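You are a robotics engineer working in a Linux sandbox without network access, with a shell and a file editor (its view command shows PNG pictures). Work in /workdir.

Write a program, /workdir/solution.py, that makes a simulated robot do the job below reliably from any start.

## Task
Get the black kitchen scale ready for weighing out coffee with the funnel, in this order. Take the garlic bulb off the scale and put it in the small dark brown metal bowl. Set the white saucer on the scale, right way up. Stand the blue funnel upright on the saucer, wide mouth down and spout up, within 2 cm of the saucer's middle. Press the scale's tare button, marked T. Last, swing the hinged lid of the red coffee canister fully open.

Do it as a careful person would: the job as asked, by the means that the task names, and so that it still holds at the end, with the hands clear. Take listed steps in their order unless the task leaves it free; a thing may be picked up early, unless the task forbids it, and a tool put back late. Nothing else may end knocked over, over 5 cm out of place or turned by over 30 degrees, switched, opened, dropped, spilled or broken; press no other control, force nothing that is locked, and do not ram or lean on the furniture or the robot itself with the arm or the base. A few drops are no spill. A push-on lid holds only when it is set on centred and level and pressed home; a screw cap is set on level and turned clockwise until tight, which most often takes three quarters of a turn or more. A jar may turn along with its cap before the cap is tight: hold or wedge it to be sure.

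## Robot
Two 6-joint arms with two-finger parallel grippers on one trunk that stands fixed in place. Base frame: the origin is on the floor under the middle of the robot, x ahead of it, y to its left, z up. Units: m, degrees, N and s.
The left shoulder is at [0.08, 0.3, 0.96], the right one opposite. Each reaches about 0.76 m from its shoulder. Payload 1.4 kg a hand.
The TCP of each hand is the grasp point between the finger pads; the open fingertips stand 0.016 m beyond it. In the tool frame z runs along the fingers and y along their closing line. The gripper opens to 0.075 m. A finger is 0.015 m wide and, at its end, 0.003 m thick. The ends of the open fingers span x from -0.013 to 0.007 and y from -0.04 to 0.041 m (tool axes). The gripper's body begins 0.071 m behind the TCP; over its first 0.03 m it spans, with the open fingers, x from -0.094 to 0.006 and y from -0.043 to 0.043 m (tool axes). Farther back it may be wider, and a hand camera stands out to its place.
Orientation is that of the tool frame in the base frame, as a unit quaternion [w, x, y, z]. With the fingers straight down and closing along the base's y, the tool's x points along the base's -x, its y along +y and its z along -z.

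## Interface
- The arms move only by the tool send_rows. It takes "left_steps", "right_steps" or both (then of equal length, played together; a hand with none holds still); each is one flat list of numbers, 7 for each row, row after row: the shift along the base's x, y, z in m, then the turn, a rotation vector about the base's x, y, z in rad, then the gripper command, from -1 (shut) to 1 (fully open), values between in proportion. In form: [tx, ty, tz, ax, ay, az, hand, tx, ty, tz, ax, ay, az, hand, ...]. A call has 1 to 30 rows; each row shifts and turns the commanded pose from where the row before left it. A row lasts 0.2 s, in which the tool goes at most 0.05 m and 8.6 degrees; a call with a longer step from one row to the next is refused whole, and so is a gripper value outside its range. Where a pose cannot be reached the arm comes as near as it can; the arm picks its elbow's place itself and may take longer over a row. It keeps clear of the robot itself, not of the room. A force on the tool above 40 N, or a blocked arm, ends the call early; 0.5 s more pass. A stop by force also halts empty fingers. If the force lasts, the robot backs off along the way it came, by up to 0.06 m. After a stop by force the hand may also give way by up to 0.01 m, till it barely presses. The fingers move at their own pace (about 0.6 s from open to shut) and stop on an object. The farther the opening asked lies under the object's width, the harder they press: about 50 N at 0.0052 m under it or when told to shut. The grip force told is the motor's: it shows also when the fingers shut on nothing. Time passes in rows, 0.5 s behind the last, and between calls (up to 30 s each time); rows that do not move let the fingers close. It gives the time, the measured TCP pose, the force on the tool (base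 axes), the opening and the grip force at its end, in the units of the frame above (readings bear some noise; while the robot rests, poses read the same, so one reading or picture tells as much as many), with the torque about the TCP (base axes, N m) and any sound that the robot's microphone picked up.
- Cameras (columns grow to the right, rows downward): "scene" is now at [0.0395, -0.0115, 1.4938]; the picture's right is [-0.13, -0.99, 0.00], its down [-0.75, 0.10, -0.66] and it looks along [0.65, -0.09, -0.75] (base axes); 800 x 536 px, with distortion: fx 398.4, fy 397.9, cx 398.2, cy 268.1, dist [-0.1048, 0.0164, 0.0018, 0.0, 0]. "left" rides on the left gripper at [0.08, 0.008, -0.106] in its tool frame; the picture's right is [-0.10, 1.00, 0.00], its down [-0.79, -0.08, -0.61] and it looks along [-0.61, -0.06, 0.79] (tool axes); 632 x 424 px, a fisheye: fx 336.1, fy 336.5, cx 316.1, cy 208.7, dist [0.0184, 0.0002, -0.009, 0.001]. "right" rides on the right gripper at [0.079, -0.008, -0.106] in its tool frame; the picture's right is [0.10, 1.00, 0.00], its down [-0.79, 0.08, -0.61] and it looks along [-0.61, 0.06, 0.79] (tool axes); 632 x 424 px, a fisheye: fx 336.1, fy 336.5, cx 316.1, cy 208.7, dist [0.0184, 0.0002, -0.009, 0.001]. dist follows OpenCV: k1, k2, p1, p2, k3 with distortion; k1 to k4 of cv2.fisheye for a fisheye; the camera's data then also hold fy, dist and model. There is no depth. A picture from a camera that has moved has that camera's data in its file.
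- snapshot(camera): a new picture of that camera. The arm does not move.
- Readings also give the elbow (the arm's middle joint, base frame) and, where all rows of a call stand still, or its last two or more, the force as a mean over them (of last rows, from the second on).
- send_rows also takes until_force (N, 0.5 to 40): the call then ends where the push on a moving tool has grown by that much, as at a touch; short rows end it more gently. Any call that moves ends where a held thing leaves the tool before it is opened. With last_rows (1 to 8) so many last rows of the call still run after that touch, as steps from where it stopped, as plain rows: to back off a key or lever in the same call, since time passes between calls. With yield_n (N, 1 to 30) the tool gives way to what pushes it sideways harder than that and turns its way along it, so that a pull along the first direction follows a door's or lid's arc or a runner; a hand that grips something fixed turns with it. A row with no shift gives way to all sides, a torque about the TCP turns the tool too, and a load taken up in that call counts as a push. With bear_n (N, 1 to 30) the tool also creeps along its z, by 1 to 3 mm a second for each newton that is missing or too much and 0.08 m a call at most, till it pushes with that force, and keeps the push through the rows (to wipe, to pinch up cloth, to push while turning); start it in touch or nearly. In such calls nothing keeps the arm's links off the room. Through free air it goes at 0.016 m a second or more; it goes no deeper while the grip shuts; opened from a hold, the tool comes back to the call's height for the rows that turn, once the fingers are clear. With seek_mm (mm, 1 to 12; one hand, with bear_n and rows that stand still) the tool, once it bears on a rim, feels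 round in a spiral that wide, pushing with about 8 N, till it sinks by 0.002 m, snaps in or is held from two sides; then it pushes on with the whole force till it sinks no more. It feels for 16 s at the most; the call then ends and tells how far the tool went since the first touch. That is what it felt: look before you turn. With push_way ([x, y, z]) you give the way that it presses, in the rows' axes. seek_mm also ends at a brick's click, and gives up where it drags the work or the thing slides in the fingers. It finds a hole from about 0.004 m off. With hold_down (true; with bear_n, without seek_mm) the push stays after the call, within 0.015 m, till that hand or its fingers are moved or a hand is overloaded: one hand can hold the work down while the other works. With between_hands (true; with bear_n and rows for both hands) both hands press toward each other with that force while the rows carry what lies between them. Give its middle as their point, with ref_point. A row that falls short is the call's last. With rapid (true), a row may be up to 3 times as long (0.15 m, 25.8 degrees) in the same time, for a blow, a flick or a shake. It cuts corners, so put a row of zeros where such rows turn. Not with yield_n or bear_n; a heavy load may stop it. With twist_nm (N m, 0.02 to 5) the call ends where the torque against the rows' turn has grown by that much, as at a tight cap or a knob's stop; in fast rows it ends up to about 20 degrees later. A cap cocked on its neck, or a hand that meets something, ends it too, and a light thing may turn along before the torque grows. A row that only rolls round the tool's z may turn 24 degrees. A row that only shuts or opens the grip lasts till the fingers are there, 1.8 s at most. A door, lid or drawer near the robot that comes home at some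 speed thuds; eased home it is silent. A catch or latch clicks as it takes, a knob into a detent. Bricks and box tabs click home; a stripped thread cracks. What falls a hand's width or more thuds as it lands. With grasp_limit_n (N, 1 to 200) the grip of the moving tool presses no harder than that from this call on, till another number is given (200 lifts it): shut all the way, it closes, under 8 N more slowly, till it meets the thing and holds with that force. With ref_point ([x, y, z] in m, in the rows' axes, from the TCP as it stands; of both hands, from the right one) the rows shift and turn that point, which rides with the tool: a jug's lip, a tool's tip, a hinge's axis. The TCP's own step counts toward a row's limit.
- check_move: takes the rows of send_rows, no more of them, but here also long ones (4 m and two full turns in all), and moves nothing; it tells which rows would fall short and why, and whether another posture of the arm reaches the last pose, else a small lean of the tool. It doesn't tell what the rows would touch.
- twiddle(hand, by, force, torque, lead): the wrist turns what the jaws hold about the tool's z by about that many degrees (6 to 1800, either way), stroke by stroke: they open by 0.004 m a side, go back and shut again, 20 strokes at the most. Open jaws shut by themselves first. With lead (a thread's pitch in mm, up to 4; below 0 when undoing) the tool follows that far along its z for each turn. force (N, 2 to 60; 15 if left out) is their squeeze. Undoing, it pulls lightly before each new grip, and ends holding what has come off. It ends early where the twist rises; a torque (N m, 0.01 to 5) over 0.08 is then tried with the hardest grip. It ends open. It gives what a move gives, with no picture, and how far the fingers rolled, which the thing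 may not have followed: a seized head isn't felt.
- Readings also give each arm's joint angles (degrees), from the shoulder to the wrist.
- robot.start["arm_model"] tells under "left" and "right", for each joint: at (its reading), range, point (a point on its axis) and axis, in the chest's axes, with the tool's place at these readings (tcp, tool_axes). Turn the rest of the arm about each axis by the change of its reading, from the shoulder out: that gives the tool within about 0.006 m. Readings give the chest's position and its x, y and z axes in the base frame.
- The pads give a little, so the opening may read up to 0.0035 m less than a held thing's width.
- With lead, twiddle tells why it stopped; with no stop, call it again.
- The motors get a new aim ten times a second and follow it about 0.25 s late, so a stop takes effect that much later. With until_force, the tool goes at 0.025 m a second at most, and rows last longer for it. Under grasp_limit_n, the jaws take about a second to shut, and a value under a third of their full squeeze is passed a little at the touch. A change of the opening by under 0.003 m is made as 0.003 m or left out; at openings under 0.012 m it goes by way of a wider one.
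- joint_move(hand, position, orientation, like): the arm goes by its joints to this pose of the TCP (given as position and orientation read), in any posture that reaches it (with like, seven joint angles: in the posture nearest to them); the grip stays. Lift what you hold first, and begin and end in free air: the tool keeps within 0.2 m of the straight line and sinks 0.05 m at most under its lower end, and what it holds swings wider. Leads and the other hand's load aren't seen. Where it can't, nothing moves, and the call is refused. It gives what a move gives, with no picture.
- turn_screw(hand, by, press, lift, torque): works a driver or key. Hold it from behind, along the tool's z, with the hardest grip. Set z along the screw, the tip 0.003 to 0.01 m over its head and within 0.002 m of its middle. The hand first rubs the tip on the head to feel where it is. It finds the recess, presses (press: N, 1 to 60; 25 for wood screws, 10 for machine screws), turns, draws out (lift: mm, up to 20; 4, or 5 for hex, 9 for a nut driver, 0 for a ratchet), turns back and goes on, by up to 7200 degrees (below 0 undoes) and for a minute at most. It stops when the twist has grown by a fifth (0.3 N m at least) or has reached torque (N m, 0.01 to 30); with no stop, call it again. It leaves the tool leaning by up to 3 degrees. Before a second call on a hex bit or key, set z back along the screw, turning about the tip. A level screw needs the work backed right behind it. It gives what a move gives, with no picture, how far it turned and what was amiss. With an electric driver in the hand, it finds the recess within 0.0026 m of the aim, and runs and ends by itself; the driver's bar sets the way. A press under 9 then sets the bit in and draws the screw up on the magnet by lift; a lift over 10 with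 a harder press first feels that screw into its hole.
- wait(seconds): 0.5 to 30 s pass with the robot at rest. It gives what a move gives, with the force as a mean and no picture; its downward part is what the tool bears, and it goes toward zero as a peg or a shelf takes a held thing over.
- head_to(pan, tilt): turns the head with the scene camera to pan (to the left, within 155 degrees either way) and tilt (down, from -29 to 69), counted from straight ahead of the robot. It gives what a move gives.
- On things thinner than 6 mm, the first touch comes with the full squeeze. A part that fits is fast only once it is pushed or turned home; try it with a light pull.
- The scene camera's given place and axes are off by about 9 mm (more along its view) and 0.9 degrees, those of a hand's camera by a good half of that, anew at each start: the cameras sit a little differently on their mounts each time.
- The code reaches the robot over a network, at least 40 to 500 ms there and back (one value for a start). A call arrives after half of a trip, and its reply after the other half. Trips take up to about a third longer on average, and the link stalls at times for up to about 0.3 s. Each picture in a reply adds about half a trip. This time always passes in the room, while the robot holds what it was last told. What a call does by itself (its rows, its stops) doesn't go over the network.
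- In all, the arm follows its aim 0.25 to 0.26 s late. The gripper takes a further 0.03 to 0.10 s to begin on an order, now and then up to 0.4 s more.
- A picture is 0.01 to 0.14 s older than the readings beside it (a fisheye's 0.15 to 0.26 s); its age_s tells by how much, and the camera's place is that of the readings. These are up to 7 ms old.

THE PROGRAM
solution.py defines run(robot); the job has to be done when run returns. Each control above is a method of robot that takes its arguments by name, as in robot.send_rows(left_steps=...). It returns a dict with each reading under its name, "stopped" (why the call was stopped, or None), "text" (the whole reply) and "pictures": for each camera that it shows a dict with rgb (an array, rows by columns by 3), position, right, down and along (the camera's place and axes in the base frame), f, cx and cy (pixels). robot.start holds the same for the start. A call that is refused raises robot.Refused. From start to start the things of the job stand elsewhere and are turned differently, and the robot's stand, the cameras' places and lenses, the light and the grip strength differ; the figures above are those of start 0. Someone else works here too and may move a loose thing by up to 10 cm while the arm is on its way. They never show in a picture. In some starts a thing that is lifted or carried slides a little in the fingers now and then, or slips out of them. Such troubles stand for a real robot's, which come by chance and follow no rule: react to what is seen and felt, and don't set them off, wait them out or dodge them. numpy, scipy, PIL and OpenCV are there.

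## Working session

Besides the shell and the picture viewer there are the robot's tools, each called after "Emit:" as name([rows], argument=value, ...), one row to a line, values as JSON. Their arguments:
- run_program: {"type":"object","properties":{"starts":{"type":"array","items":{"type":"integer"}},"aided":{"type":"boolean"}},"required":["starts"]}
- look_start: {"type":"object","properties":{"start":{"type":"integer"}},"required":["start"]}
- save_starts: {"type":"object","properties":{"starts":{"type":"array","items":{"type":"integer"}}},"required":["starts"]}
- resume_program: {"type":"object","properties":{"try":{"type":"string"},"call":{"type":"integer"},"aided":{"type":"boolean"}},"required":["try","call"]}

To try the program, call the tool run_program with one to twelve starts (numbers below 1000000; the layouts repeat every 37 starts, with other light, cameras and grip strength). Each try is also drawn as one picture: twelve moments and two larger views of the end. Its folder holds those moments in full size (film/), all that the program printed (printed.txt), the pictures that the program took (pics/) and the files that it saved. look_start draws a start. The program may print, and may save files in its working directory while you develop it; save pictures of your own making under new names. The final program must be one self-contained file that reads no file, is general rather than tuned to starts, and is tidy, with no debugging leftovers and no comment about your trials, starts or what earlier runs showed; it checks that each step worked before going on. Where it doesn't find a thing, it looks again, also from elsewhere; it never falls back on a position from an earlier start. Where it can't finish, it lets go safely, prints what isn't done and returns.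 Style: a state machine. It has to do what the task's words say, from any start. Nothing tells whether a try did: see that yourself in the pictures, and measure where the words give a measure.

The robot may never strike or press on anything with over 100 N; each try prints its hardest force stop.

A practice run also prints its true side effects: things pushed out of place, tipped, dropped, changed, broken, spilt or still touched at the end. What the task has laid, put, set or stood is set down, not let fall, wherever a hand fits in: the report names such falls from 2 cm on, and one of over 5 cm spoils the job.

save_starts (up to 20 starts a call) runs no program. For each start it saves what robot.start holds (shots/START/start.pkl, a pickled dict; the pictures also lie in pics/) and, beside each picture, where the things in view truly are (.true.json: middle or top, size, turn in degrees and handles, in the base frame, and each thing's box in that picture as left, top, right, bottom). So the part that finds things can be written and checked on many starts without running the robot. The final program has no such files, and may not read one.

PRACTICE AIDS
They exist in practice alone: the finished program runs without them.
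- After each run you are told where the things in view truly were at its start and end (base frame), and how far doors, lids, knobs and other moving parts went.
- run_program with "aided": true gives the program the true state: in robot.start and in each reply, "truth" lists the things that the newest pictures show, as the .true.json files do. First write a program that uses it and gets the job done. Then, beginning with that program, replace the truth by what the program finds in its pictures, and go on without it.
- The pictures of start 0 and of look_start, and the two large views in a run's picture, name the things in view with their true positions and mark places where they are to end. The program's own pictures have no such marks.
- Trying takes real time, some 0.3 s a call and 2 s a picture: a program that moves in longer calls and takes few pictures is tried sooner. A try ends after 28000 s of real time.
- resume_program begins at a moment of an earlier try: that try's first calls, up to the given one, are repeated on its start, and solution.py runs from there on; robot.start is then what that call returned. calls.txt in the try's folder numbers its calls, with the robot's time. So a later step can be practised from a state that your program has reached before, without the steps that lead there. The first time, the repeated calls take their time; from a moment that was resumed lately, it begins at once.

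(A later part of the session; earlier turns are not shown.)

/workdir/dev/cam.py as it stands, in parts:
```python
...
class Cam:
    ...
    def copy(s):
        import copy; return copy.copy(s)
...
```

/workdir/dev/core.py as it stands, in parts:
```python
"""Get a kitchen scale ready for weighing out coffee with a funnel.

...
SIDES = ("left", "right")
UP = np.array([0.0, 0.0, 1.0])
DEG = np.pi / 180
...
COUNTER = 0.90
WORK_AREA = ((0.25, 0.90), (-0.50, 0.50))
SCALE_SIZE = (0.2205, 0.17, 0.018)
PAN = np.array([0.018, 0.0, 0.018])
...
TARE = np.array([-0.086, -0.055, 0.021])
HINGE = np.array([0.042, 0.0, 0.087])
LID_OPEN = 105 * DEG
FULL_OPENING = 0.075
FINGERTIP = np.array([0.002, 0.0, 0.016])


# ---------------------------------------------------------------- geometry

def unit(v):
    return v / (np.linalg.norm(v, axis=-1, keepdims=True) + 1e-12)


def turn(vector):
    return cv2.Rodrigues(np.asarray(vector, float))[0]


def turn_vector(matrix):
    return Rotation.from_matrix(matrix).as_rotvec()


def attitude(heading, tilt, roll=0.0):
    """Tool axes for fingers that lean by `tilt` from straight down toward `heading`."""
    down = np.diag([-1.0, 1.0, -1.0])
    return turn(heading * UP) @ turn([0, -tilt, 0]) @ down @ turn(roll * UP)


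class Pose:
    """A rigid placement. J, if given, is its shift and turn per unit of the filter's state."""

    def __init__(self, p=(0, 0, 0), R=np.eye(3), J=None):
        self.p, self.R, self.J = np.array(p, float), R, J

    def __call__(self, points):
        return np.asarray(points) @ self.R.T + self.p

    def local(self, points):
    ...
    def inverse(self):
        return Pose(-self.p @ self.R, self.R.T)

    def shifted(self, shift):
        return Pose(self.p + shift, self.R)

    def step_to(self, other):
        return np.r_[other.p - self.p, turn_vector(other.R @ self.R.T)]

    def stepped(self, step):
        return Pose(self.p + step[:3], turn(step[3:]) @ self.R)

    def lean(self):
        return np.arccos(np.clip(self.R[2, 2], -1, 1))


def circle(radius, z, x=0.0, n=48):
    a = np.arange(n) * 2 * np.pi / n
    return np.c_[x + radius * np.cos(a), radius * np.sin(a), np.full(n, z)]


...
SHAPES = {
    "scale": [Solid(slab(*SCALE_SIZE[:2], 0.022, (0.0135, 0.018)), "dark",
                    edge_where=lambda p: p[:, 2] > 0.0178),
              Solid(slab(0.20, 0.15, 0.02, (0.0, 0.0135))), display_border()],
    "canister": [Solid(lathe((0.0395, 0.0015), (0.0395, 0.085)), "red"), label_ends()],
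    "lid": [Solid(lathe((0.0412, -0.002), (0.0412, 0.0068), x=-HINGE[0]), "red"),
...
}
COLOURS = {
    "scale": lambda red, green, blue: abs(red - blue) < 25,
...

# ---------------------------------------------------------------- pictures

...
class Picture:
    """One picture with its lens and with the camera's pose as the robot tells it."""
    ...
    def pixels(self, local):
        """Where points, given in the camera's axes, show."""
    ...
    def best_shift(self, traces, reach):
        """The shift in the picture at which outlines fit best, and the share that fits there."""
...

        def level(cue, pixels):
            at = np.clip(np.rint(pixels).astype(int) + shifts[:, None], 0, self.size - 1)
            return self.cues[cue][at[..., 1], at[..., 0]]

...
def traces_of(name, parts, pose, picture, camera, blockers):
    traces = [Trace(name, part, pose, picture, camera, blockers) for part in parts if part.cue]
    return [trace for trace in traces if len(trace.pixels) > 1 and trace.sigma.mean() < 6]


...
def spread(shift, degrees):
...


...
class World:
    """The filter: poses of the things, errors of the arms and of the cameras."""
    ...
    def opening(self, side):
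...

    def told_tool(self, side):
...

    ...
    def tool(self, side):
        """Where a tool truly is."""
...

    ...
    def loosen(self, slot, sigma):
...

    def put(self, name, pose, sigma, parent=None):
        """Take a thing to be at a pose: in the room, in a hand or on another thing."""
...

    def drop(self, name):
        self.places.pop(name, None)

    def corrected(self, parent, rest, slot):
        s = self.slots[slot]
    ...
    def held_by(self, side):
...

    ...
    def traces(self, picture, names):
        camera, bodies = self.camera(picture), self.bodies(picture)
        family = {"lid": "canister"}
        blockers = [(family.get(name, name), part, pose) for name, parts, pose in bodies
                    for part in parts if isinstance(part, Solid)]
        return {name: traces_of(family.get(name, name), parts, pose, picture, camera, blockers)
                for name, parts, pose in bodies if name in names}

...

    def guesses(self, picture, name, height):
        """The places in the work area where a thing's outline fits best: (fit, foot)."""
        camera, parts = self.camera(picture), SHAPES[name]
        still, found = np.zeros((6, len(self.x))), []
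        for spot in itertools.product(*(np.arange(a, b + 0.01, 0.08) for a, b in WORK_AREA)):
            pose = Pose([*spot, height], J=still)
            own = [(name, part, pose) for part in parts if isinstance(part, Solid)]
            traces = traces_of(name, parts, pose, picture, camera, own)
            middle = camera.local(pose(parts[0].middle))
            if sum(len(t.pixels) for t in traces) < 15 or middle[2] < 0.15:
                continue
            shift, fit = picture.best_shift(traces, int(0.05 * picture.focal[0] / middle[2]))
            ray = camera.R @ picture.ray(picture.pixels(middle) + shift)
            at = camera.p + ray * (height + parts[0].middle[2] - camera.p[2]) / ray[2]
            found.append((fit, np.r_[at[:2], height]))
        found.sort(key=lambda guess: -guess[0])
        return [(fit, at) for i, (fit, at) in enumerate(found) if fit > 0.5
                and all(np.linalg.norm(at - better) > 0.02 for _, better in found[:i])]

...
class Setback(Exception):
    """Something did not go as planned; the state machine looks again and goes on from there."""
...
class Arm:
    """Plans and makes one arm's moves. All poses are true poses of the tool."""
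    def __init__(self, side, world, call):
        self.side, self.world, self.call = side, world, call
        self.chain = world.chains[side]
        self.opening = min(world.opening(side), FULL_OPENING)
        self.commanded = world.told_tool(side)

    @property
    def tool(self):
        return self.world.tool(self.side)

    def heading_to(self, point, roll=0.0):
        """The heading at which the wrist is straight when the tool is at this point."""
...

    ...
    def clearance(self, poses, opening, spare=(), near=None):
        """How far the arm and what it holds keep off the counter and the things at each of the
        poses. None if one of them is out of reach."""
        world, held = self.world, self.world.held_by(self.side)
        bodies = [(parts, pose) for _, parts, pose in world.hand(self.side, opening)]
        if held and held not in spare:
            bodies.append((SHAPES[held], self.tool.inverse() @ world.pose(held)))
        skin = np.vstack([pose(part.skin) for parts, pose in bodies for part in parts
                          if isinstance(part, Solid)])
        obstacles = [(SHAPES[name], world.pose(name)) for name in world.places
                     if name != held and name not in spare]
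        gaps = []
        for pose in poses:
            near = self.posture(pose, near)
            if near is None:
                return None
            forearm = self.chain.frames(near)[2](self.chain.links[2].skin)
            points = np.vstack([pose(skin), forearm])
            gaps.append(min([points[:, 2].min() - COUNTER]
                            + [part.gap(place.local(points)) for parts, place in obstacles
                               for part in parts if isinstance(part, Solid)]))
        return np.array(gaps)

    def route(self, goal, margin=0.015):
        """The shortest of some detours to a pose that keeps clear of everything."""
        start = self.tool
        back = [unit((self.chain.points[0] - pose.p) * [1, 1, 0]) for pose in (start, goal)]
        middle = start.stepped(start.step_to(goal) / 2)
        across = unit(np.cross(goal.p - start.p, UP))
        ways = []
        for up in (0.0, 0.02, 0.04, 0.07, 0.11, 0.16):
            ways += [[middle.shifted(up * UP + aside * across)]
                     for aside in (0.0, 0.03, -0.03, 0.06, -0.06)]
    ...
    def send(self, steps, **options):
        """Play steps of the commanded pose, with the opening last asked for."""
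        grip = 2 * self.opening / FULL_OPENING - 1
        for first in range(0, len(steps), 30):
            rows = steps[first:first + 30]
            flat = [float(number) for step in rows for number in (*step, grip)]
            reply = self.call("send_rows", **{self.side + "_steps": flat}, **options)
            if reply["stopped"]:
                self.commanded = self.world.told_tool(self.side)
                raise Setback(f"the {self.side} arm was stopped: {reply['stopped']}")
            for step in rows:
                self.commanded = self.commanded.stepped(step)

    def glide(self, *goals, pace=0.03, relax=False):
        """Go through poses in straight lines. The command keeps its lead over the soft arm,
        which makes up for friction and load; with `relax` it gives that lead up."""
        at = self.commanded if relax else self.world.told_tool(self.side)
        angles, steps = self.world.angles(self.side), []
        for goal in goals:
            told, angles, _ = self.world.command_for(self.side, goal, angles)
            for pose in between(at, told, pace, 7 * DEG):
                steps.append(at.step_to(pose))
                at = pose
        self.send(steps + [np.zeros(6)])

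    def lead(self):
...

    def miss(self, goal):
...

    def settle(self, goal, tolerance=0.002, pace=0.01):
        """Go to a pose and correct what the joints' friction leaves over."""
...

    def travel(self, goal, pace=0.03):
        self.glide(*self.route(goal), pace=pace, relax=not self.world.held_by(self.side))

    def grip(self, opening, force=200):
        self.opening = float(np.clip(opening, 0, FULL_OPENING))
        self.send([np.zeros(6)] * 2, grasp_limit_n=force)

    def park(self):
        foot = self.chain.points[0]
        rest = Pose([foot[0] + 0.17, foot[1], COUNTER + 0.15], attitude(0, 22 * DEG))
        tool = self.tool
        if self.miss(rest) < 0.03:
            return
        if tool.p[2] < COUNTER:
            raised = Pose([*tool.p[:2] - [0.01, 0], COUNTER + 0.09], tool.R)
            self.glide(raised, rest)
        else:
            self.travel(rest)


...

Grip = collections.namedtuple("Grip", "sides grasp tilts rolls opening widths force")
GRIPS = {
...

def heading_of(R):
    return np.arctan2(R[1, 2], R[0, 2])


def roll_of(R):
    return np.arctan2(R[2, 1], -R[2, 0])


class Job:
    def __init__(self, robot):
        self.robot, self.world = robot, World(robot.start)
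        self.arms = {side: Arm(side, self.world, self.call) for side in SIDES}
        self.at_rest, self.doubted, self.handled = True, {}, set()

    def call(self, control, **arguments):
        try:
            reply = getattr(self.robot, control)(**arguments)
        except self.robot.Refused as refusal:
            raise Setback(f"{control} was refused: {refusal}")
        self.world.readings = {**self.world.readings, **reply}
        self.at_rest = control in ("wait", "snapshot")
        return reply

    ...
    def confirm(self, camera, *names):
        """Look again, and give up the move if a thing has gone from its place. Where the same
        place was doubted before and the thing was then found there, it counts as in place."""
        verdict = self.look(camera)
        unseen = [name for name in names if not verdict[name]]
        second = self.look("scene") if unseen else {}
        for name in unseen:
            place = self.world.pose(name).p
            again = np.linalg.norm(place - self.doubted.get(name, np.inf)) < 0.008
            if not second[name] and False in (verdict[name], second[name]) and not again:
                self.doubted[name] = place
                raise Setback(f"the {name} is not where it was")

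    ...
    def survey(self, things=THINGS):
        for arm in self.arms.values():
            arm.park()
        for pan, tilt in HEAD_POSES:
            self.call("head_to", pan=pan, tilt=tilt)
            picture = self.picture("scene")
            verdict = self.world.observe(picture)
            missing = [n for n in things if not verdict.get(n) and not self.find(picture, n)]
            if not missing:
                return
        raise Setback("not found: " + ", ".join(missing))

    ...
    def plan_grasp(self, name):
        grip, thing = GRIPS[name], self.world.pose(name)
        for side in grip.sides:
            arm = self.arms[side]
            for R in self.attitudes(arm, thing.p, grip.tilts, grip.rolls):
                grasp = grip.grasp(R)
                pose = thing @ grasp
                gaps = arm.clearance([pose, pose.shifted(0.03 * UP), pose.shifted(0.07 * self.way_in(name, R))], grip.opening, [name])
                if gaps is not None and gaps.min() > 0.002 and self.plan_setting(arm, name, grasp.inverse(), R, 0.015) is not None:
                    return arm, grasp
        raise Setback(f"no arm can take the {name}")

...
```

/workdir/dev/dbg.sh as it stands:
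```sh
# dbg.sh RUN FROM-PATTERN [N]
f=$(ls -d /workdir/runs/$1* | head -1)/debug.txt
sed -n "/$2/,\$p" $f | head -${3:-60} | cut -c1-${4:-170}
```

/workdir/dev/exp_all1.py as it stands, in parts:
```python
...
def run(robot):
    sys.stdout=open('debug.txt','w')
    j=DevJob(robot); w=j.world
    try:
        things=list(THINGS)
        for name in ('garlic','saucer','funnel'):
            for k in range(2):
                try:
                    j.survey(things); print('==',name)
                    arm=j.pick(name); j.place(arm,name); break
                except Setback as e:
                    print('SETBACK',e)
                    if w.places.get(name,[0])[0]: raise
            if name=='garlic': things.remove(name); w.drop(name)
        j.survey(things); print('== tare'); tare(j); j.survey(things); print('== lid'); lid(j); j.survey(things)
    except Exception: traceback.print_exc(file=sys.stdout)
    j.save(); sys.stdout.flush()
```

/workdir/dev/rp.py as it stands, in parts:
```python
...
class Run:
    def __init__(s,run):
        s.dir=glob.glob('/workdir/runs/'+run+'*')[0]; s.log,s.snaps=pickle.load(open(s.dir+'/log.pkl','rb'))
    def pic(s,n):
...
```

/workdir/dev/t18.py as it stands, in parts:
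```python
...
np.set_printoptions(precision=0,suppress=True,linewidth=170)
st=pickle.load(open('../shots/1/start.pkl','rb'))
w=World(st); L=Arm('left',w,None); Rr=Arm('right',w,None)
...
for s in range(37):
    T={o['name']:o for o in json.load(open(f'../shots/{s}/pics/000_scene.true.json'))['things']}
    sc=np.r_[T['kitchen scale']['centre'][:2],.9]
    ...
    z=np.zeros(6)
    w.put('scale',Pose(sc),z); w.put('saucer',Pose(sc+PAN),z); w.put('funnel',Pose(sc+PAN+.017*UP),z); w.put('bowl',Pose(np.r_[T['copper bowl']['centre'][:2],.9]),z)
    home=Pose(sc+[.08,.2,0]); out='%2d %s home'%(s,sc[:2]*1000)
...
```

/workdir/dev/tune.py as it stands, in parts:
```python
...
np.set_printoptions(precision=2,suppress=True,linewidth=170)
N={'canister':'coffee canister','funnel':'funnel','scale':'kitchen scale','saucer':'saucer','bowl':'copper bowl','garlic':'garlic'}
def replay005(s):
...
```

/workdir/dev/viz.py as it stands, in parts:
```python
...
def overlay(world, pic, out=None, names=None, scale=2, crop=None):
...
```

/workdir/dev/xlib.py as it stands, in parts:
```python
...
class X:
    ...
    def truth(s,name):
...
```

```bash
cd /workdir && cp -r src src_old && python3 - <<'EOF'
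import re
p='src/p4_motion.py'; s=open(p).read()
s=s.replace('''        self.commanded = world.told_tool(side)

''','''        self.commanded = world.told_tool(side)
        self.way_out = None

''',1)
s=s.replace('''        obstacles = [(SHAPES[name], world.pose(name)) for name in world.places
                     if name != held and name not in spare]
''','''        obstacles = [(SHAPES[name], world.pose(name)) for name in world.places
                     if WHOLE.get(name, name) not in (held, *spare)]
''',1)
s=s.replace('''    def route(self, goal, margin=0.015):
''','''    def fits(self, poses, opening, spare=(), margin=0.002):
        gaps = self.clearance(poses, opening, spare)
        return gaps is not None and gaps.min() > margin

    def route(self, goal, margin):
''',1)
s=s.replace('''                self.commanded = self.commanded.stepped(step)

''','''                self.commanded = self.commanded.stepped(step)
        return reply

''',1)
s=s.replace('''        self.send(steps + [np.zeros(6)])
''','''        return self.send(steps + [np.zeros(6)])
''',1)
s=s.replace('''    def travel(self, goal, pace=0.03):
        self.glide(*self.route(goal), pace=pace, relax=not self.world.held_by(self.side))
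''','''    def travel(self, goal, pace=0.03, margin=0.015):
        self.glide(*self.route(goal, margin), pace=pace, relax=not self.world.held_by(self.side))

    def ease(self):
        """Stop pushing."""
        if np.linalg.norm(self.lead()) > 0.012:
            self.glide(self.tool, pace=0.01, relax=True)

    def withdraw(self):
        """Back out of where the fingers have reached in."""
        way_out, self.way_out = self.way_out, None
        if way_out is not None:
            self.glide(self.tool.shifted(way_out), pace=0.01, relax=True)
''',1)
s=s.replace('''        tool = self.tool
        if self.miss(rest) < 0.03:
            return
''','''        tool = self.tool
        if self.miss(rest) < 0.03:
            return
''',1)
open(p,'w').write(s)

p='src/p1_geometry.py'; s=open(p).read()
s=s.replace('''class Pose:
''','''def heading_of(R):
    return np.arctan2(R[1, 2], R[0, 2])


def roll_of(R):
    return np.arctan2(R[2, 1], -R[2, 0])


def level(direction):
    return unit(direction * [1, 1, 0])


def apart(a, b):
    """The distance of two points as seen from above."""
    return np.linalg.norm((a - b)[..., :2], axis=-1)


class Pose:
''',1)
s=s.replace('''        return np.arccos(np.clip(self.R[2, 2], -1, 1))
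''','''        return np.arccos(np.clip(self.R[2, 2], -1, 1))

    def yaw(self):
        return np.arctan2(self.R[1, 0], self.R[0, 0])
''',1)
s=s.replace('''COLOURS = {''','''WHOLE = {"lid": "canister"}
COLOURS = {''',1)
open(p,'w').write(s)

p='src/p2_camera.py'; s=open(p).read()
s=s.replace("def level(cue, pixels)","def shade(cue, pixels)").replace("level(cue,","shade(cue,")
open(p,'w').write(s)

p='src/p3_world.py'; s=open(p).read()
s=s.replace('''        family = {"lid": "canister"}
''','').replace("family.get","WHOLE.get")
i=s.index("    def guesses(")
s=s[:i]+'''    def lid_angle(self):
        return turn_vector(self.pose("canister").R.T @ self.pose("lid").R)[1]

    def put_lid(self, angle, degrees):
        pose = Pose(HINGE, turn([0, angle, 0]))
        self.put("lid", pose, spread(0, [0, degrees, 0]), "canister")

    def ground(self, name, foot):
        """The heights of what lies under a thing's foot at this place."""
        points = foot + circle(FOOT_RADII[name], 0.0, n=12)
        heights = np.full(len(points), COUNTER)
        if name in ("garlic", "saucer", "funnel") and "scale" in self.places:
            local = self.pose("scale").local(points)
            heights[np.all(2 * abs(local[:, :2]) < SCALE_SIZE[:2], 1)] += PAN[2]
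        if name == "funnel" and "saucer" in self.places:
            saucer = self.pose("saucer").p
            heights[apart(points, saucer) < SAUCER_RADIUS] = saucer[2] + SAUCER_WELL
        return heights

    def guesses(self, picture, name, R):
        """The lines of sight to a thing's middle along which its outline fits, best first."""
        camera, parts = self.camera(picture), SHAPES[name]
        still, found = np.zeros((6, len(self.x))), []
        for spot in itertools.product(*(np.arange(a, b + 0.01, 0.08) for a, b in WORK_AREA)):
            pose = Pose([*spot, COUNTER], R, still)
            own = [(name, part, pose) for part in parts if isinstance(part, Solid)]
            traces = traces_of(name, parts, pose, picture, camera, own)
            middle = camera.local(pose(parts[0].middle))
            if sum(len(t.pixels) for t in traces) < 15 or middle[2] < 0.15:
                continue
            shift, fit = picture.best_shift(traces, int(0.05 * picture.focal[0] / middle[2]))
            found.append((fit, camera.R @ picture.ray(picture.pixels(middle) + shift)))
        found.sort(key=lambda guess: -guess[0])
        return [ray for i, (fit, ray) in enumerate(found) if fit > 0.5 and ray[2] < -0.1
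                and all(np.linalg.norm(ray - better) > 0.025 for _, better in found[:i])]

    def search(self, picture, name):
        """Look all over a picture for a thing, and tell whether it was found."""
        eye, middle = self.camera(picture).p, SHAPES[name][0].middle
        former = self.places.get(name), self.x.copy(), self.P.copy()
        for yaw in (0, 16, -16) if name == "scale" else (0,):
            R = turn(yaw * DEG * UP)
            for ray in self.guesses(picture, name, R)[:6]:
                for height in COUNTER + np.array([PAN[2] + SAUCER_WELL, PAN[2], SAUCER_WELL, 0]):
                    foot = eye + ray * (height + middle[2] - eye[2]) / ray[2] - middle
                    under = self.ground(name, foot)
                    if under.max() > height - 0.003:
                        break
                foot[2] = under.mean()
                flat = np.ptp(under) == 0 and (name != "funnel" or foot[2] < COUNTER + 0.001)
                rise, lean = (0.001, 0.3) if flat else (0.006, 0 if name == "garlic" else 6)
                sigma = spread([0.02, 0.02, rise], [lean, lean, YAW_DOUBTS.get(name, 0)])
                self.put(name, Pose(foot, R), sigma)
                if self.observe(picture, {name})[name]:
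                    return True
        self.places[name], self.x, self.P = former
        if former[0] is None:
            del self.places[name]
        return False

    def search_lid(self, picture):
        """Try the lid at all its angles, and tell whether one of them fits."""
        fits = {}
        for angle in np.linspace(0, LID_OPEN, 15):
            self.put_lid(angle, 0)
            traces = self.traces(picture, {"lid"})["lid"]
            if traces:
                fits[angle] = picture.best_shift(traces, 0)[1] * sum(len(t.pixels) for t in traces)
        self.put_lid(max(fits, key=fits.get, default=0), 5)
        return bool(self.observe(picture, {"canister", "lid"})["lid"])
'''
s=s.replace('''    def drop(self, name):
        self.places.pop(name, None)

''','''    def drop(self, name):
        self.places.pop(name, None)

''')
open(p,'w').write(s)
p='src/p1_geometry.py'; s=open(p).read()
s=s.replace('''LID_OPEN = 105 * DEG
''','''LID_OPEN = 105 * DEG
SAUCER_RADIUS = 0.07
SAUCER_WELL = 0.017
FOOT_RADII = {"scale": 0.08, "canister": 0.04, "funnel": 0.055, "saucer": 0.038, "bowl": 0.025,
              "garlic": 0.008}
YAW_DOUBTS = {"scale": 5, "canister": 12}
''',1)
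open(p,'w').write(s)
EOF
cat > src/p5_job.py <<'EOF'


# ---------------------------------------------------------------- planning

SWINGS = np.array([0, 10, -10, 20, -20, 32, -32]) * DEG


def garlic_grasp(R):
    return Pose(0.015 * UP - R @ [0.0, 0.0, 0.007], R)


def funnel_grasp(R):
    return Pose(0.099 * UP - R @ [-0.003, 0.0, 0.002], R)


def saucer_grasp(R):
    lower_tip = R @ [0.0, -np.sign(R[2, 1]) * (GRIPS["saucer"].opening / 2 + 0.003), 0.016]
    return Pose(-0.054 * level(R[:, 2]) + 0.0035 * UP - lower_tip, R)


def canister_grasp(R):
    """The canister is as wide as the hand opens: the fingertips go just to its middle."""
    return Pose(0.046 * UP - R @ UPPER_TIP, R)


def tab_grasp(R, angle=0.0):
    """Pinching the lid's tab by its sides, in the canister's axes."""
    tab = HINGE + turn([0, angle, 0]) @ [-0.087, 0.0, 0.0]
    return Pose(tab - 0.005 * UP - R @ UPPER_TIP, R)


Grip = collections.namedtuple("Grip", "sides grasp tilts rolls opening widths force")
GRIPS = {
    "garlic": Grip(("right", "left"), garlic_grasp, (25, 30, 35, 40, 44, 47, 50, 53, 56), (0,),
                   FULL_OPENING, (0.025, 0.06), 14),
    "saucer": Grip(("left", "right"), saucer_grasp, (58, 53, 48), (90, -90),
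                   0.03, (0.001, 0.012), 40),
    "funnel": Grip(("right", "left"), funnel_grasp, (45, 50, 55, 60, 65, 70, 75), (0,),
                   0.05, (0.008, 0.022), 14),
    "canister": Grip(SIDES, canister_grasp, (63, 67, 58), (0,), FULL_OPENING, (0.07, 0.08), 40),
    "lid": Grip(("left",), tab_grasp, (46, 52, 58), (0,), 0.046, (0.018, 0.028), 50),
}
# The headings, counted from the tab's line, at which the canister seats between the fingers.
CANISTER_HEADINGS = {"left": 22.5 * DEG, "right": 112.5 * DEG}

# Where each thing may be set down. Garlic that only the left arm reaches is first drawn nearer.
Errand = collections.namedtuple("Errand", "name support spot hover")
ERRANDS = {
    "garlic": [Errand("garlic", "bowl", 0.014 * UP, 0.065 * UP),
               Errand("garlic", "scale", PAN + [-0.035, -0.04, 0.001], 0.02 * UP)],
    "saucer": [Errand("saucer", "scale", PAN - 0.001 * UP, 0.02 * UP)],
    "funnel": [Errand("funnel", "saucer", SAUCER_WELL * UP, 0.02 * UP)],
}


def way_back(R):
    """The direction in which a hand backs off from a grasp."""
    return unit(-R[:, 2] * [1, 1, 1 if abs(R[2, 1]) < 0.3 and R[2, 2] < -0.5 else 0.6])


class Planner:
    """Chooses hands and attitudes that are in reach and keep clear of the things."""

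    def __init__(self, world, arms):
        self.world, self.arms = world, arms

    @staticmethod
    def attitudes(arm, point, tilts, rolls=(0,)):
        """Tool attitudes for working at a point, the most comfortable first."""
        ranks = itertools.product(range(len(SWINGS)), range(len(tilts)), range(len(rolls)))
        for i, j, k in sorted(ranks, key=lambda rank: np.dot(rank, [1.1, 1, 0.5])):
            roll = rolls[k] * DEG
            yield attitude(arm.heading_to(point, roll) + SWINGS[i], tilts[j] * DEG, roll)

    def target(self, errand):
        return self.world.pose(errand.support)(errand.spot)

    def setting(self, errand, held, R):
        """The tool's pose at which the thing, held as given, just rests on its target."""
        thing, part = Pose(R=R) @ held, SHAPES[errand.name][0]
        middle = thing(part.middle) if errand.name == "garlic" else thing.p
        return Pose(self.target(errand) - np.r_[middle[:2], thing(part.points)[:, 2].min()], R)

    def setting_attitude(self, arm, errand, held, R, opening):
        """An attitude for setting down, as level as can be, what is held so; or None."""
        target, spare = self.target(errand), [errand.name]
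        if errand.support == "bowl":
            options = self.attitudes(arm, target, (22, 27, 32, 37))
            spare.append("bowl")
        else:
            righting = np.cross((R @ held.R)[:, 2], UP)
            levelled = [turn(share * righting) @ R for share in (1, 0.6, 0.3, 0)]
            options = (turn((arm.heading_to(target, roll_of(S)) + swing - heading_of(S)) * UP) @ S
                       for S in levelled for swing in SWINGS)
        for option in options:
            pose = self.setting(errand, held, option)
            if arm.fits([pose, pose.shifted(errand.hover)], opening, spare):
                return option
        return None

    def errand(self, name):
        """An errand for a thing, the arm that does it, and its grasp in the thing's axes."""
        grip, thing = GRIPS[name], self.world.pose(name)
        for errand, side in itertools.product(ERRANDS[name], grip.sides):
            arm = self.arms[side]
            for R in self.attitudes(arm, thing.p, grip.tilts, grip.rolls):
                grasp = grip.grasp(R)
                pose = thing @ grasp
                poses = [pose, pose.shifted(0.03 * UP), pose.shifted(0.07 * way_back(R))]
                if arm.fits(poses, grip.opening, [name]) and self.setting_attitude(
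                        arm, errand, grasp.inverse(), R, 0.015) is not None:
                    return errand, arm, grasp
        raise Setback(f"no arm can take the {name}")

    def canister_hold(self, side, name, *places):
        """A grasp of the canister or its lid's tab that works at all these places, or None."""
        grip = GRIPS[name]
        heading = CANISTER_HEADINGS[side] if name == "canister" else 0.0
        for tilt in grip.tilts:
            grasp = grip.grasp(attitude(heading, tilt * DEG))
            ways = [[pose, pose.shifted(0.07 * way_back(pose.R))]
                    for pose in (place @ grasp for place in places)]
            if all(self.arms[side].fits(way, grip.opening, ["canister"], 0.006) for way in ways):
                return grasp
        return None

    def both_reach(self, place):
        return all(self.canister_hold(side, name, place) is not None
                   for side, name in (("right", "canister"), ("left", "lid"), ("left", "canister")))

    def meeting_place(self):
        """A place beside the scale where both hands can work on the canister."""
        scale, now = self.world.pose("scale"), self.world.pose("canister")
        for x, yaw in itertools.product((-0.085, -0.1, -0.115), (-50, -60, -40)):
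            place = Pose(scale([x, 0.16, 0.0]), turn(yaw * DEG * UP))
            farther = place.shifted([0.012, 0.012, 0.0])
            if self.both_reach(farther) and self.canister_hold("left", "canister", now, place):
                return place
        raise Setback("there is no place where both hands reach the canister")


# ---------------------------------------------------------------- looking

class Watch:
    """Makes all calls to the robot, keeps the readings and looks for the things."""

    VIEWS = (("scene", 0, 50), ("scene", 22, 48), ("scene", -22, 48), ("left",), ("right",))

    def __init__(self, robot, world):
        self.robot, self.world = robot, world
        self.at_rest, self.doubted = True, {}

    def call(self, control, **arguments):
        try:
            reply = getattr(self.robot, control)(**arguments)
        except self.robot.Refused as refusal:
            raise Setback(f"{control} was refused: {refusal}")
        self.world.readings = {**self.world.readings, **reply}
        self.at_rest = control in ("wait", "snapshot")
        return reply

    def picture(self, camera):
        if not self.at_rest:
            self.call("wait", seconds=0.5)
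        return Picture(camera, self.call("snapshot", camera=camera)["pictures"][camera])

    def look(self, camera):
        return self.world.observe(self.picture(camera))

    def confirm(self, camera, *names):
        """Look again, and give up the move if a thing has gone from its place. Where the same
        place was doubted before and the thing was then found there, it counts as in place."""
        verdict = self.look(camera)
        unseen = [name for name in names if not verdict[name]]
        second = self.look("scene") if unseen else {}
        for name in unseen:
            place = self.world.pose(name).p
            again = np.linalg.norm(place - self.doubted.get(name, np.inf)) < 0.008
            if not second[name] and False in (verdict[name], second[name]) and not again:
                self.doubted[name] = place
                raise Setback(f"the {name} is not where it was")

    def follow(self, side, name):
        """Find a held thing in the fingers, where it may have slid."""
        if name == "garlic":
            return
        picture = self.picture(side)
        for shift, degrees in ((0.002, 3), (0.006, 8), (0.012, 15)):
            self.world.loosen(name, spread(shift, degrees))
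            if self.world.observe(picture)[name]:
                return
        self.look("scene")

    def views(self):
        for camera, *head in self.VIEWS:
            if head:
                self.call("head_to", pan=head[0], tilt=head[1])
            yield self.picture(camera)
        self.call("head_to", pan=0, tilt=50)

    def survey(self, names):
        """Find all the named things, in one view after another until none is missing."""
        world, missing = self.world, list(names)
        for picture in self.views():
            verdict = world.observe(picture)
            for name in list(missing):
                if name == "lid":
                    found = "canister" not in missing and (verdict.get(name)
                                                           or world.search_lid(picture))
                else:
                    found = verdict.get(name) or world.search(picture, name)
                if found:
                    missing.remove(name)
            if not missing:
                break
        return missing


# ---------------------------------------------------------------- the job

THINGS = ("canister", "lid", "scale", "saucer", "funnel", "bowl", "garlic")


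class Job:
    """The state machine. Each state is a method that returns the next state."""

    def __init__(self, robot):
        self.world = World(robot.start)
        self.watch = Watch(robot, self.world)
        self.arms = {side: Arm(side, self.world, self.watch.call) for side in SIDES}
        self.planner = Planner(self.world, self.arms)
        self.tries = collections.Counter()
        self.errand = self.carrier = self.taken_at = self.canister_home = None
        self.garlic_in_bowl = self.tared = False

    def run(self):
        state = self.survey
        while state:
            try:
                state = state()
            except Setback as setback:
                self.trouble = setback
                print("SETBACK", setback)
                self.tries["setbacks"] += 1
                state = self.recover if self.tries["setbacks"] <= 6 else None

    # ---- deciding

    def survey(self):
        for arm in self.arms.values():
            if arm is self.carrier:
                arm.travel(self.taken_at, pace=0.02)
            else:
                arm.opening = FULL_OPENING
                arm.park()
        held = self.errand.name if self.carrier else None
        names = [name for name in THINGS
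                 if name != held and not (name == "garlic" and self.garlic_in_bowl)]
        missing = self.watch.survey(names)
        if missing:
            raise Setback("not found: " + ", ".join(missing))
        if self.carrier:
            return self.set_down
        for words, done, state in self.steps():
            if not done():
                self.tries[words] += 1
                print("==", words)
                return state if self.tries[words] <= 5 else None
        return None

    def steps(self):
        world = self.world

        def rests(name, within, lean):
            pose, target = world.pose(name), self.planner.target(ERRANDS[name][0])
            return apart(pose.p, target) < within and pose.lean() < lean * DEG

        def unlatched():
            return world.lid_angle() > 14 * DEG

        def at_hand():
            return unlatched() or self.planner.both_reach(world.pose("canister"))

        def at_home():
            if self.canister_home is None:
                return True
            step = world.pose("canister").step_to(self.canister_home)
            return np.linalg.norm(step[:3]) < 0.025 and np.linalg.norm(step[3:]) < 15 * DEG

        take = functools.partial
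        return [("the garlic into the bowl", lambda: self.garlic_in_bowl, take(self.pick, "garlic")),
                ("the saucer onto the scale", lambda: rests("saucer", 0.02, 5), take(self.pick, "saucer")),
                ("the funnel onto the saucer", lambda: rests("funnel", 0.008, 7), take(self.pick, "funnel")),
                ("taring the scale", lambda: self.tared, self.tare),
                ("bringing the canister to both hands", at_hand, self.fetch_canister),
                ("undoing the lid's catch", unlatched, self.unlatch),
                ("putting the canister back", at_home, self.return_canister),
                ("swinging the lid fully open", lambda: world.lid_angle() > LID_OPEN - 4 * DEG, self.swing_lid)]

    # ---- the parts of a step

    def reach(self, arm, name, goal, back, stops):
        """Come up to `goal()`, a pose at a thing, looking and correcting on the way in."""
        if arm.opening > 0.06:
            self.watch.look(arm.side)
        arm.travel(goal().shifted(stops[0] * back))
        for distance in stops[1:]:
            self.watch.confirm(arm.side, name)
            arm.way_out = (stops[0] - distance) * back
            arm.settle(goal().shifted(distance * back), tolerance=0.0015)

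    def holds(self, arm, name):
        low, high = GRIPS[name].widths
        return arm.opening == 0 and low < self.world.opening(arm.side) < high

    def close_on(self, arm, name, force=None):
        arm.grip(0, force or GRIPS[name].force)
        if not self.holds(arm, name):
            raise Setback(f"the {arm.side} hand has missed the {name}")

    def clasp_canister(self, arm, grasp):
        """Slide the open fingers on until the canister gives way, then close, gently first."""
        world = self.world
        goal = lambda: world.pose("canister") @ grasp
        ahead = level(goal().R[:, 2])
        arm.opening = FULL_OPENING
        self.reach(arm, "canister", goal, unit(-ahead + 0.12 * UP), (0.08, 0.06, 0.022, 0.021))
        arm.way_out = -0.075 * ahead + 0.01 * UP
        arm.glide(goal().shifted(0.004 * ahead), pace=0.003)
        world.loosen("canister", spread([0.008, 0.008, 0], [0, 0, 5]))
        self.close_on(arm, "canister", 6)
        self.close_on(arm, "canister")
        self.watch.look(arm.side)

    def carry_canister(self, place):
        world, arm = self.world, self.arms["left"]
        grasp = self.planner.canister_hold("left", "canister", world.pose("canister"), place)
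        if grasp is None:
            raise Setback("the left arm cannot take the canister")
        self.clasp_canister(arm, grasp)
        held = arm.tool.inverse() @ world.pose("canister")
        world.put("canister", held, spread(0.002, 2), "left")
        arm.travel((place @ held.inverse()).shifted(0.008 * UP), pace=0.012, margin=0.006)
        self.release_canister(arm)

    def release_canister(self, arm):
        world = self.world
        if world.held_by(arm.side):
            self.watch.follow(arm.side, "canister")
            now = world.pose("canister")
            rest = Pose([*now.p[:2], COUNTER], turn(now.yaw() * UP))
            arm.settle(rest.shifted(-0.001 * UP) @ now.inverse() @ arm.tool, pace=0.005)
            world.put("canister", rest, spread([0.008, 0.008, 0.001], [0.3, 0.3, 5]))
        arm.grip(FULL_OPENING)
        arm.way_out = -0.075 * level(arm.tool.R[:, 2]) + 0.01 * UP
        arm.withdraw()
        world.loosen("canister", spread([0.008, 0.008, 0], [0, 0, 5]))
        self.watch.look(arm.side)

    # ---- the steps

    def pick(self, name):
        world, grip = self.world, GRIPS[name]
        self.errand, arm, grasp = self.planner.errand(name)
        self.tared = False
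        self.watch.look(arm.side)
        arm.opening = grip.opening
        self.reach(arm, name, lambda: world.pose(name) @ grasp, way_back(grasp.R), (0.07, 0.025, 0, 0))
        held = arm.tool.inverse() @ world.pose(name)
        self.close_on(arm, name)
        world.put(name, held, spread(0.003, 0 if name == "garlic" else 4), arm.side)
        self.carrier = arm
        self.watch.follow(arm.side, name)
        self.taken_at = arm.tool.shifted(0.03 * UP)
        arm.glide(self.taken_at, pace=0.01)
        return self.set_down

    def set_down(self):
        world, planner, arm, errand = self.world, self.planner, self.carrier, self.errand
        name = errand.name

        def held():
            return arm.tool.inverse() @ world.pose(name)

        def attitude_now():
            if not self.holds(arm, name):
                raise Setback(f"the {name} has slipped out")
            self.watch.follow(arm.side, name)
            R = planner.setting_attitude(arm, errand, held(), arm.tool.R, world.opening(arm.side) + 0.012)
            if R is None:
                raise Setback(f"the {name} cannot be set down as it is held")
            return R

        R = attitude_now()
        arm.travel(planner.setting(errand, held(), R).shifted(errand.hover), pace=0.02)
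        R = attitude_now()
        self.watch.confirm(arm.side, errand.support)
        arm.settle(planner.setting(errand, held(), R).shifted(errand.hover / 2))
        self.watch.follow(arm.side, name)
        arm.settle(planner.setting(errand, held(), R), pace=0.006)
        self.let_go(arm, name, planner.target(errand)[2])
        if errand.support == "bowl":
            world.drop("garlic")
            self.garlic_in_bowl = True
        return self.survey

    def let_go(self, arm, name, height):
        world, grip, R = self.world, GRIPS[name], arm.tool.R
        rest = Pose([*world.pose(name).p[:2], height])
        arm.grip(world.opening(arm.side) + 0.012)
        world.put(name, rest, spread([0.005, 0.005, 0.002], [2, 2, 0]))
        self.carrier = None
        if name == "garlic":
            arm.way_out = 0.07 * UP
        else:
            arm.opening, arm.way_out = grip.opening, 0.06 * way_back(R)
            arm.glide(rest @ grip.grasp(R), pace=0.004, relax=True)
        arm.withdraw()
        self.watch.look(arm.side)

    def tare(self):
        world, arm = self.world, self.arms["right"]

        def on_button(R):
            return Pose(world.pose("scale")(TARE) - R @ LOWER_TIP, R)

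        R = next((R for R in self.planner.attitudes(arm, on_button(np.eye(3)).p, (25, 30, 35, 40, 45))
                  if arm.fits([on_button(R).shifted(z * UP) for z in (0.004, 0.04)], 0)), None)
        if R is None:
            raise Setback("the tare button is out of reach")
        self.watch.look(arm.side)
        arm.opening = 0
        self.reach(arm, "scale", lambda: on_button(R), UP, (0.045, 0.012, 0.003))
        for _ in range(4):
            if "click" in str(arm.glide(on_button(R).shifted(-0.006 * UP), pace=0.004).get("heard")):
                self.tared = True
                break
        arm.withdraw()
        return self.survey

    def fetch_canister(self):
        self.canister_home = self.canister_home or Pose(self.world.pose("canister").p, self.world.pose("canister").R)
        self.carry_canister(self.planner.meeting_place())
        return self.survey

    def return_canister(self):
        self.carry_canister(self.canister_home)
        return self.survey

    def unlatch(self):
        """The catch is stronger than the canister is heavy: one hand holds the canister down
        while the other lifts the tab."""
        world, left, right = self.world, self.arms["left"], self.arms["right"]
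        self.clasp_canister(right, self.planner.canister_hold("right", "canister", world.pose("canister")))
        R = self.planner.canister_hold("left", "lid", world.pose("canister")).R
        self.watch.look("left")
        left.opening = GRIPS["lid"].opening

        def tab(angle):
            return world.pose("canister") @ tab_grasp(R, angle)

        self.reach(left, "canister", lambda: tab(world.lid_angle()), way_back(tab(0).R), (0.07, 0.025, 0, 0))
        self.close_on(left, "lid")
        pinch, hold = left.tool, right.tool
        right.glide(hold.shifted(-0.015 * UP), pace=0.005)
        for _ in range(14):
            right.glide(hold.shifted(-0.01 * UP), pace=0.005)
            left.glide(pinch.shifted(0.012 * UP), pace=0.004)
            rise = left.tool.p[2] - pinch.p[2] - (right.tool.p[2] - hold.p[2])
            print("PULL", rise, left.lead(), right.lead())
            if rise > 0.02:
                break
        left.glide(tab(35 * DEG), pace=0.01, relax=True)
        right.ease()
        left.grip(GRIPS["lid"].opening)
        left.withdraw()
        world.put_lid(35 * DEG, 8)
        self.watch.look("left")
        self.release_canister(right)
        return self.survey

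    def swing_lid(self):
        world, arm = self.world, self.arms["left"]

        def under_lid(R, angle, radius=0.072):
            point = HINGE + turn([0, angle, 0]) @ [-radius, 0.0, -0.006]
            return Pose(world.pose("canister")(point) - R @ FINGERTIP, R)

        start, end = min(world.lid_angle(), 90 * DEG) - 4 * DEG, LID_OPEN + 5 * DEG
        options = self.planner.attitudes(arm, world.pose("lid").p, (85, 80, 75, 70), (90, -90))
        R = next((R for R in options if arm.fits([under_lid(R, start), under_lid(R, end)], 0, ["canister"])), None)
        if R is None:
            raise Setback("the lid is out of reach")
        self.watch.look(arm.side)
        arm.opening = 0
        back = -level(R[:, 2])
        self.reach(arm, "canister", lambda: under_lid(R, start), back, (0.09, 0.045, 0.0))
        arm.way_out = 0.08 * back
        for angle in np.linspace(start, end, int((end - start) / (15 * DEG)) + 2)[1:]:
            arm.glide(under_lid(R, angle), pace=0.006)
        arm.withdraw()
        world.put_lid(LID_OPEN, 6)
        self.watch.look(arm.side)
        return self.survey

    def recover(self):
        world = self.world
        for arm in self.arms.values():
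            name = world.held_by(arm.side)
            if name == "canister":
                self.release_canister(arm)
            elif name and self.holds(arm, name):
                continue
            elif name:
                foot = world.pose(name).p
                foot[2] = world.ground(name, foot).mean()
                world.put(name, Pose(foot), spread([0.02, 0.02, 0.005], [5, 5, 0]))
                self.carrier, arm.way_out = None, 0.06 * way_back(arm.tool.R) + 0.02 * UP
            arm.ease()
            if arm.opening == 0 and world.opening(arm.side) > 0.001:
                arm.grip(world.opening(arm.side) + 0.02)
            arm.withdraw()
        return self.survey


def run(robot):
    Job(robot).run()
EOF
python3 - <<'EOF'
p='/workdir/src/p1_geometry.py'; s=open(p).read()
s=s.replace('''FINGERTIP = np.array([0.002, 0.0, 0.016])
''','''FINGERTIP = np.array([0.002, 0.0, 0.016])
UPPER_TIP = np.array([-0.0046, 0.0, 0.016])
LOWER_TIP = np.array([0.0067, 0.0, 0.016])
''',1)
open(p,'w').write(s)
EOF
cat > dev/devjob.py <<'EOF'
import core, pickle, time, traceback, sys, numpy as np
from core import *
from viz import overlay
np.set_printoptions(precision=1,suppress=True,linewidth=190)
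N={'canister':'coffee canister','funnel':'funnel','scale':'kitchen scale','saucer':'saucer','bowl':'copper bowl','garlic':'garlic'}
KEEP=('errand','taken_at','canister_home','garlic_in_bowl','tared')
def desc(p):
    z=p.R[:,2]; return '(%.0f %.0f %.0f)'%tuple(p.p*1000)+' h%.0f t%.0f r%.0f'%(np.arctan2(z[1],z[0])/DEG,np.arccos(-z[2])/DEG,np.arctan2(p.R[2,1],-p.R[2,0])/DEG)
class DevJob(Job):
    def __init__(s,robot):
        s.n=0; s.log=[('start',{},robot.start)]; s.truth={}; s.snaps={}; s.states={}; super().__init__(robot)
        w=s.world; ob=w.observe
        def observe(pic,names=None):
            v=ob(pic,names)
            if names is None: s.report(pic,v)
            return v
        w.observe=observe
        for fn in ('search','search_lid'):
            def wrap(fn=fn,f=getattr(w,fn)):
                def g(pic,*a):
                    t=time.process_time(); r=f(pic,*a); print(' #%d'%s.n,fn,*a,r,'%.1fs'%(time.process_time()-t),s.tell(a[0] if a else 'lid',r) if r else ''); s.snap(); return r
                setattr(w,fn,g)
            wrap()
        call=s.watch.call
        def devcall(control,**a):
            s.n+=1; r=call(control,**a); s.log.append((control,a,r))
            if r.get('truth'):
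                t=r['truth']; t=t['things'] if isinstance(t,dict) else t
                s.truth={o['name']:o for o in t}
            if r['stopped']: print(' #%d STOPPED'%s.n,r['stopped'])
            if 'grasp_limit_n' in a: print(' #%d grip'%s.n,*[r[k] for k in r if 'grip' in k])
            if r.get('heard'): print(' #%d heard'%s.n,r['heard'])
            return r
        s.watch.call=devcall
        for a in s.arms.values():
            a.call=devcall
            def wrap(a=a,g=a.glide):
                def glide(*goals,**k):
                    try: return g(*goals,**k)
                    finally:
                        e=a.tool.step_to(goals[-1]); r=w.readings
                        print(' #%d t%.0f %s ->'%(s.n,r['clock'],a.side[0]),desc(goals[-1]),'via%d'%(len(goals)-1) if len(goals)>1 else '','err',(-e[:3]*1000).round(0),'%.1fdeg'%(np.linalg.norm(e[3:])/DEG),'lead',(a.lead()*1000).round(0),'w%.1f'%(1000*w.opening(a.side)))
                a.glide=glide
            wrap()
    def tell(s,n,v):
        w=s.world; p=w.pose(n); out=' %s%s'%(n[:3],{True:'+',False:'X',None:'?'}[v])
        if n=='lid':
            t=s.truth.get('coffee canister lid')
            return out+'%.0f'%(w.lid_angle()/DEG)+('/%.0f'%t['now'] if t else '')
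        t=s.truth.get(N[n])
        if t and v is not None:
            c=np.array(t['centre'][:2])
            if n=='funnel': c=c-0.01*np.array([np.cos(t['yaw']*DEG),np.sin(t['yaw']*DEG)])
            d=(p.p-np.r_[c,t['foot_top_z'][0]]-s.gauge())*1000; out+='(%.0f %.0f %.0f)'%tuple(d)
            if p.lean()>1.5*DEG or t['tilt']>1: out+='L%.0f/%.0f'%(p.lean()/DEG,t['tilt'])
            if n=='canister': out+='y%.0f/%.0f'%(p.yaw()/DEG,t['yaw']+90)
        return out
    def snap(s):
        w=s.world
        s.snaps[s.n]=(w.x.copy(),w.P.copy(),dict(w.places),{k:x for k,x in w.readings.items() if k not in('pictures','truth')})
        s.states[s.n]={k:getattr(s,k,None) for k in KEEP}
    def report(s,pic,v):
        w=s.world
        print(' #%d look %s'%(s.n,pic.camera),''.join(s.tell(n,v.get(n)) for n in w.places if v.get(n) is not None),''.join('F' if x else 'x' for k,x in v.items() if 'finger' in k))
        overlay(w,pic,'o%03d.png'%s.n); s.snap()
    def gauge(s):
        if 'kitchen scale' in s.truth: s.sc=s.truth['kitchen scale']['centre']
        if 'scale' not in s.world.places or not hasattr(s,'sc'): return 0
        return (s.world.pose('scale').p-s.sc)*[1,1,0]
    def save(s):
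        pickle.dump((s.log,s.snaps),open('log.pkl','wb')); pickle.dump(s.states,open('states.pkl','wb'))
def resumed(robot,run,n):
    import glob,os
    d=glob.glob('/workdir/runs/'+run+'*')[0]
    log,snaps=pickle.load(open(d+'/log.pkl','rb'))
    class Rb:
        start=log[0][2]
        def __getattr__(s,k): return getattr(robot,k)
    j=DevJob(Rb()); w=j.world; m=max(k for k in snaps if k<=n)
    x,P,pl,r=snaps[m]; w.x,w.P,w.places=x.copy(),P.copy(),dict(pl)
    for c,a,r in log[1:n+1]: w.readings={**w.readings,**r}
    j.n=n; j.log=log[:n+1]; j.snaps={k:v for k,v in snaps.items() if k<=n}
    if os.path.exists(d+'/states.pkl'):
        j.states={k:v for k,v in pickle.load(open(d+'/states.pkl','rb')).items() if k<=n}
        for k,v in j.states[m].items(): setattr(j,k,v)
    for a in j.arms.values(): a.commanded=w.told_tool(a.side); a.opening=min(w.opening(a.side),.075)
    return j
def play(make):
    sys.stdout=open('debug.txt','w'); j=make()
    try: j.run()
    except Exception: traceback.print_exc(file=sys.stdout)
    j.save(); sys.stdout.flush()
def can(j):
    c=j.truth.get('coffee canister',{}); l=j.truth.get('coffee canister lid',{})
    return 'can',c.get('centre'),c.get('yaw'),c.get('tilt'),'lid',l.get('now')
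EOF
sh dev/build.sh; cat > solution.py <<'EOF'
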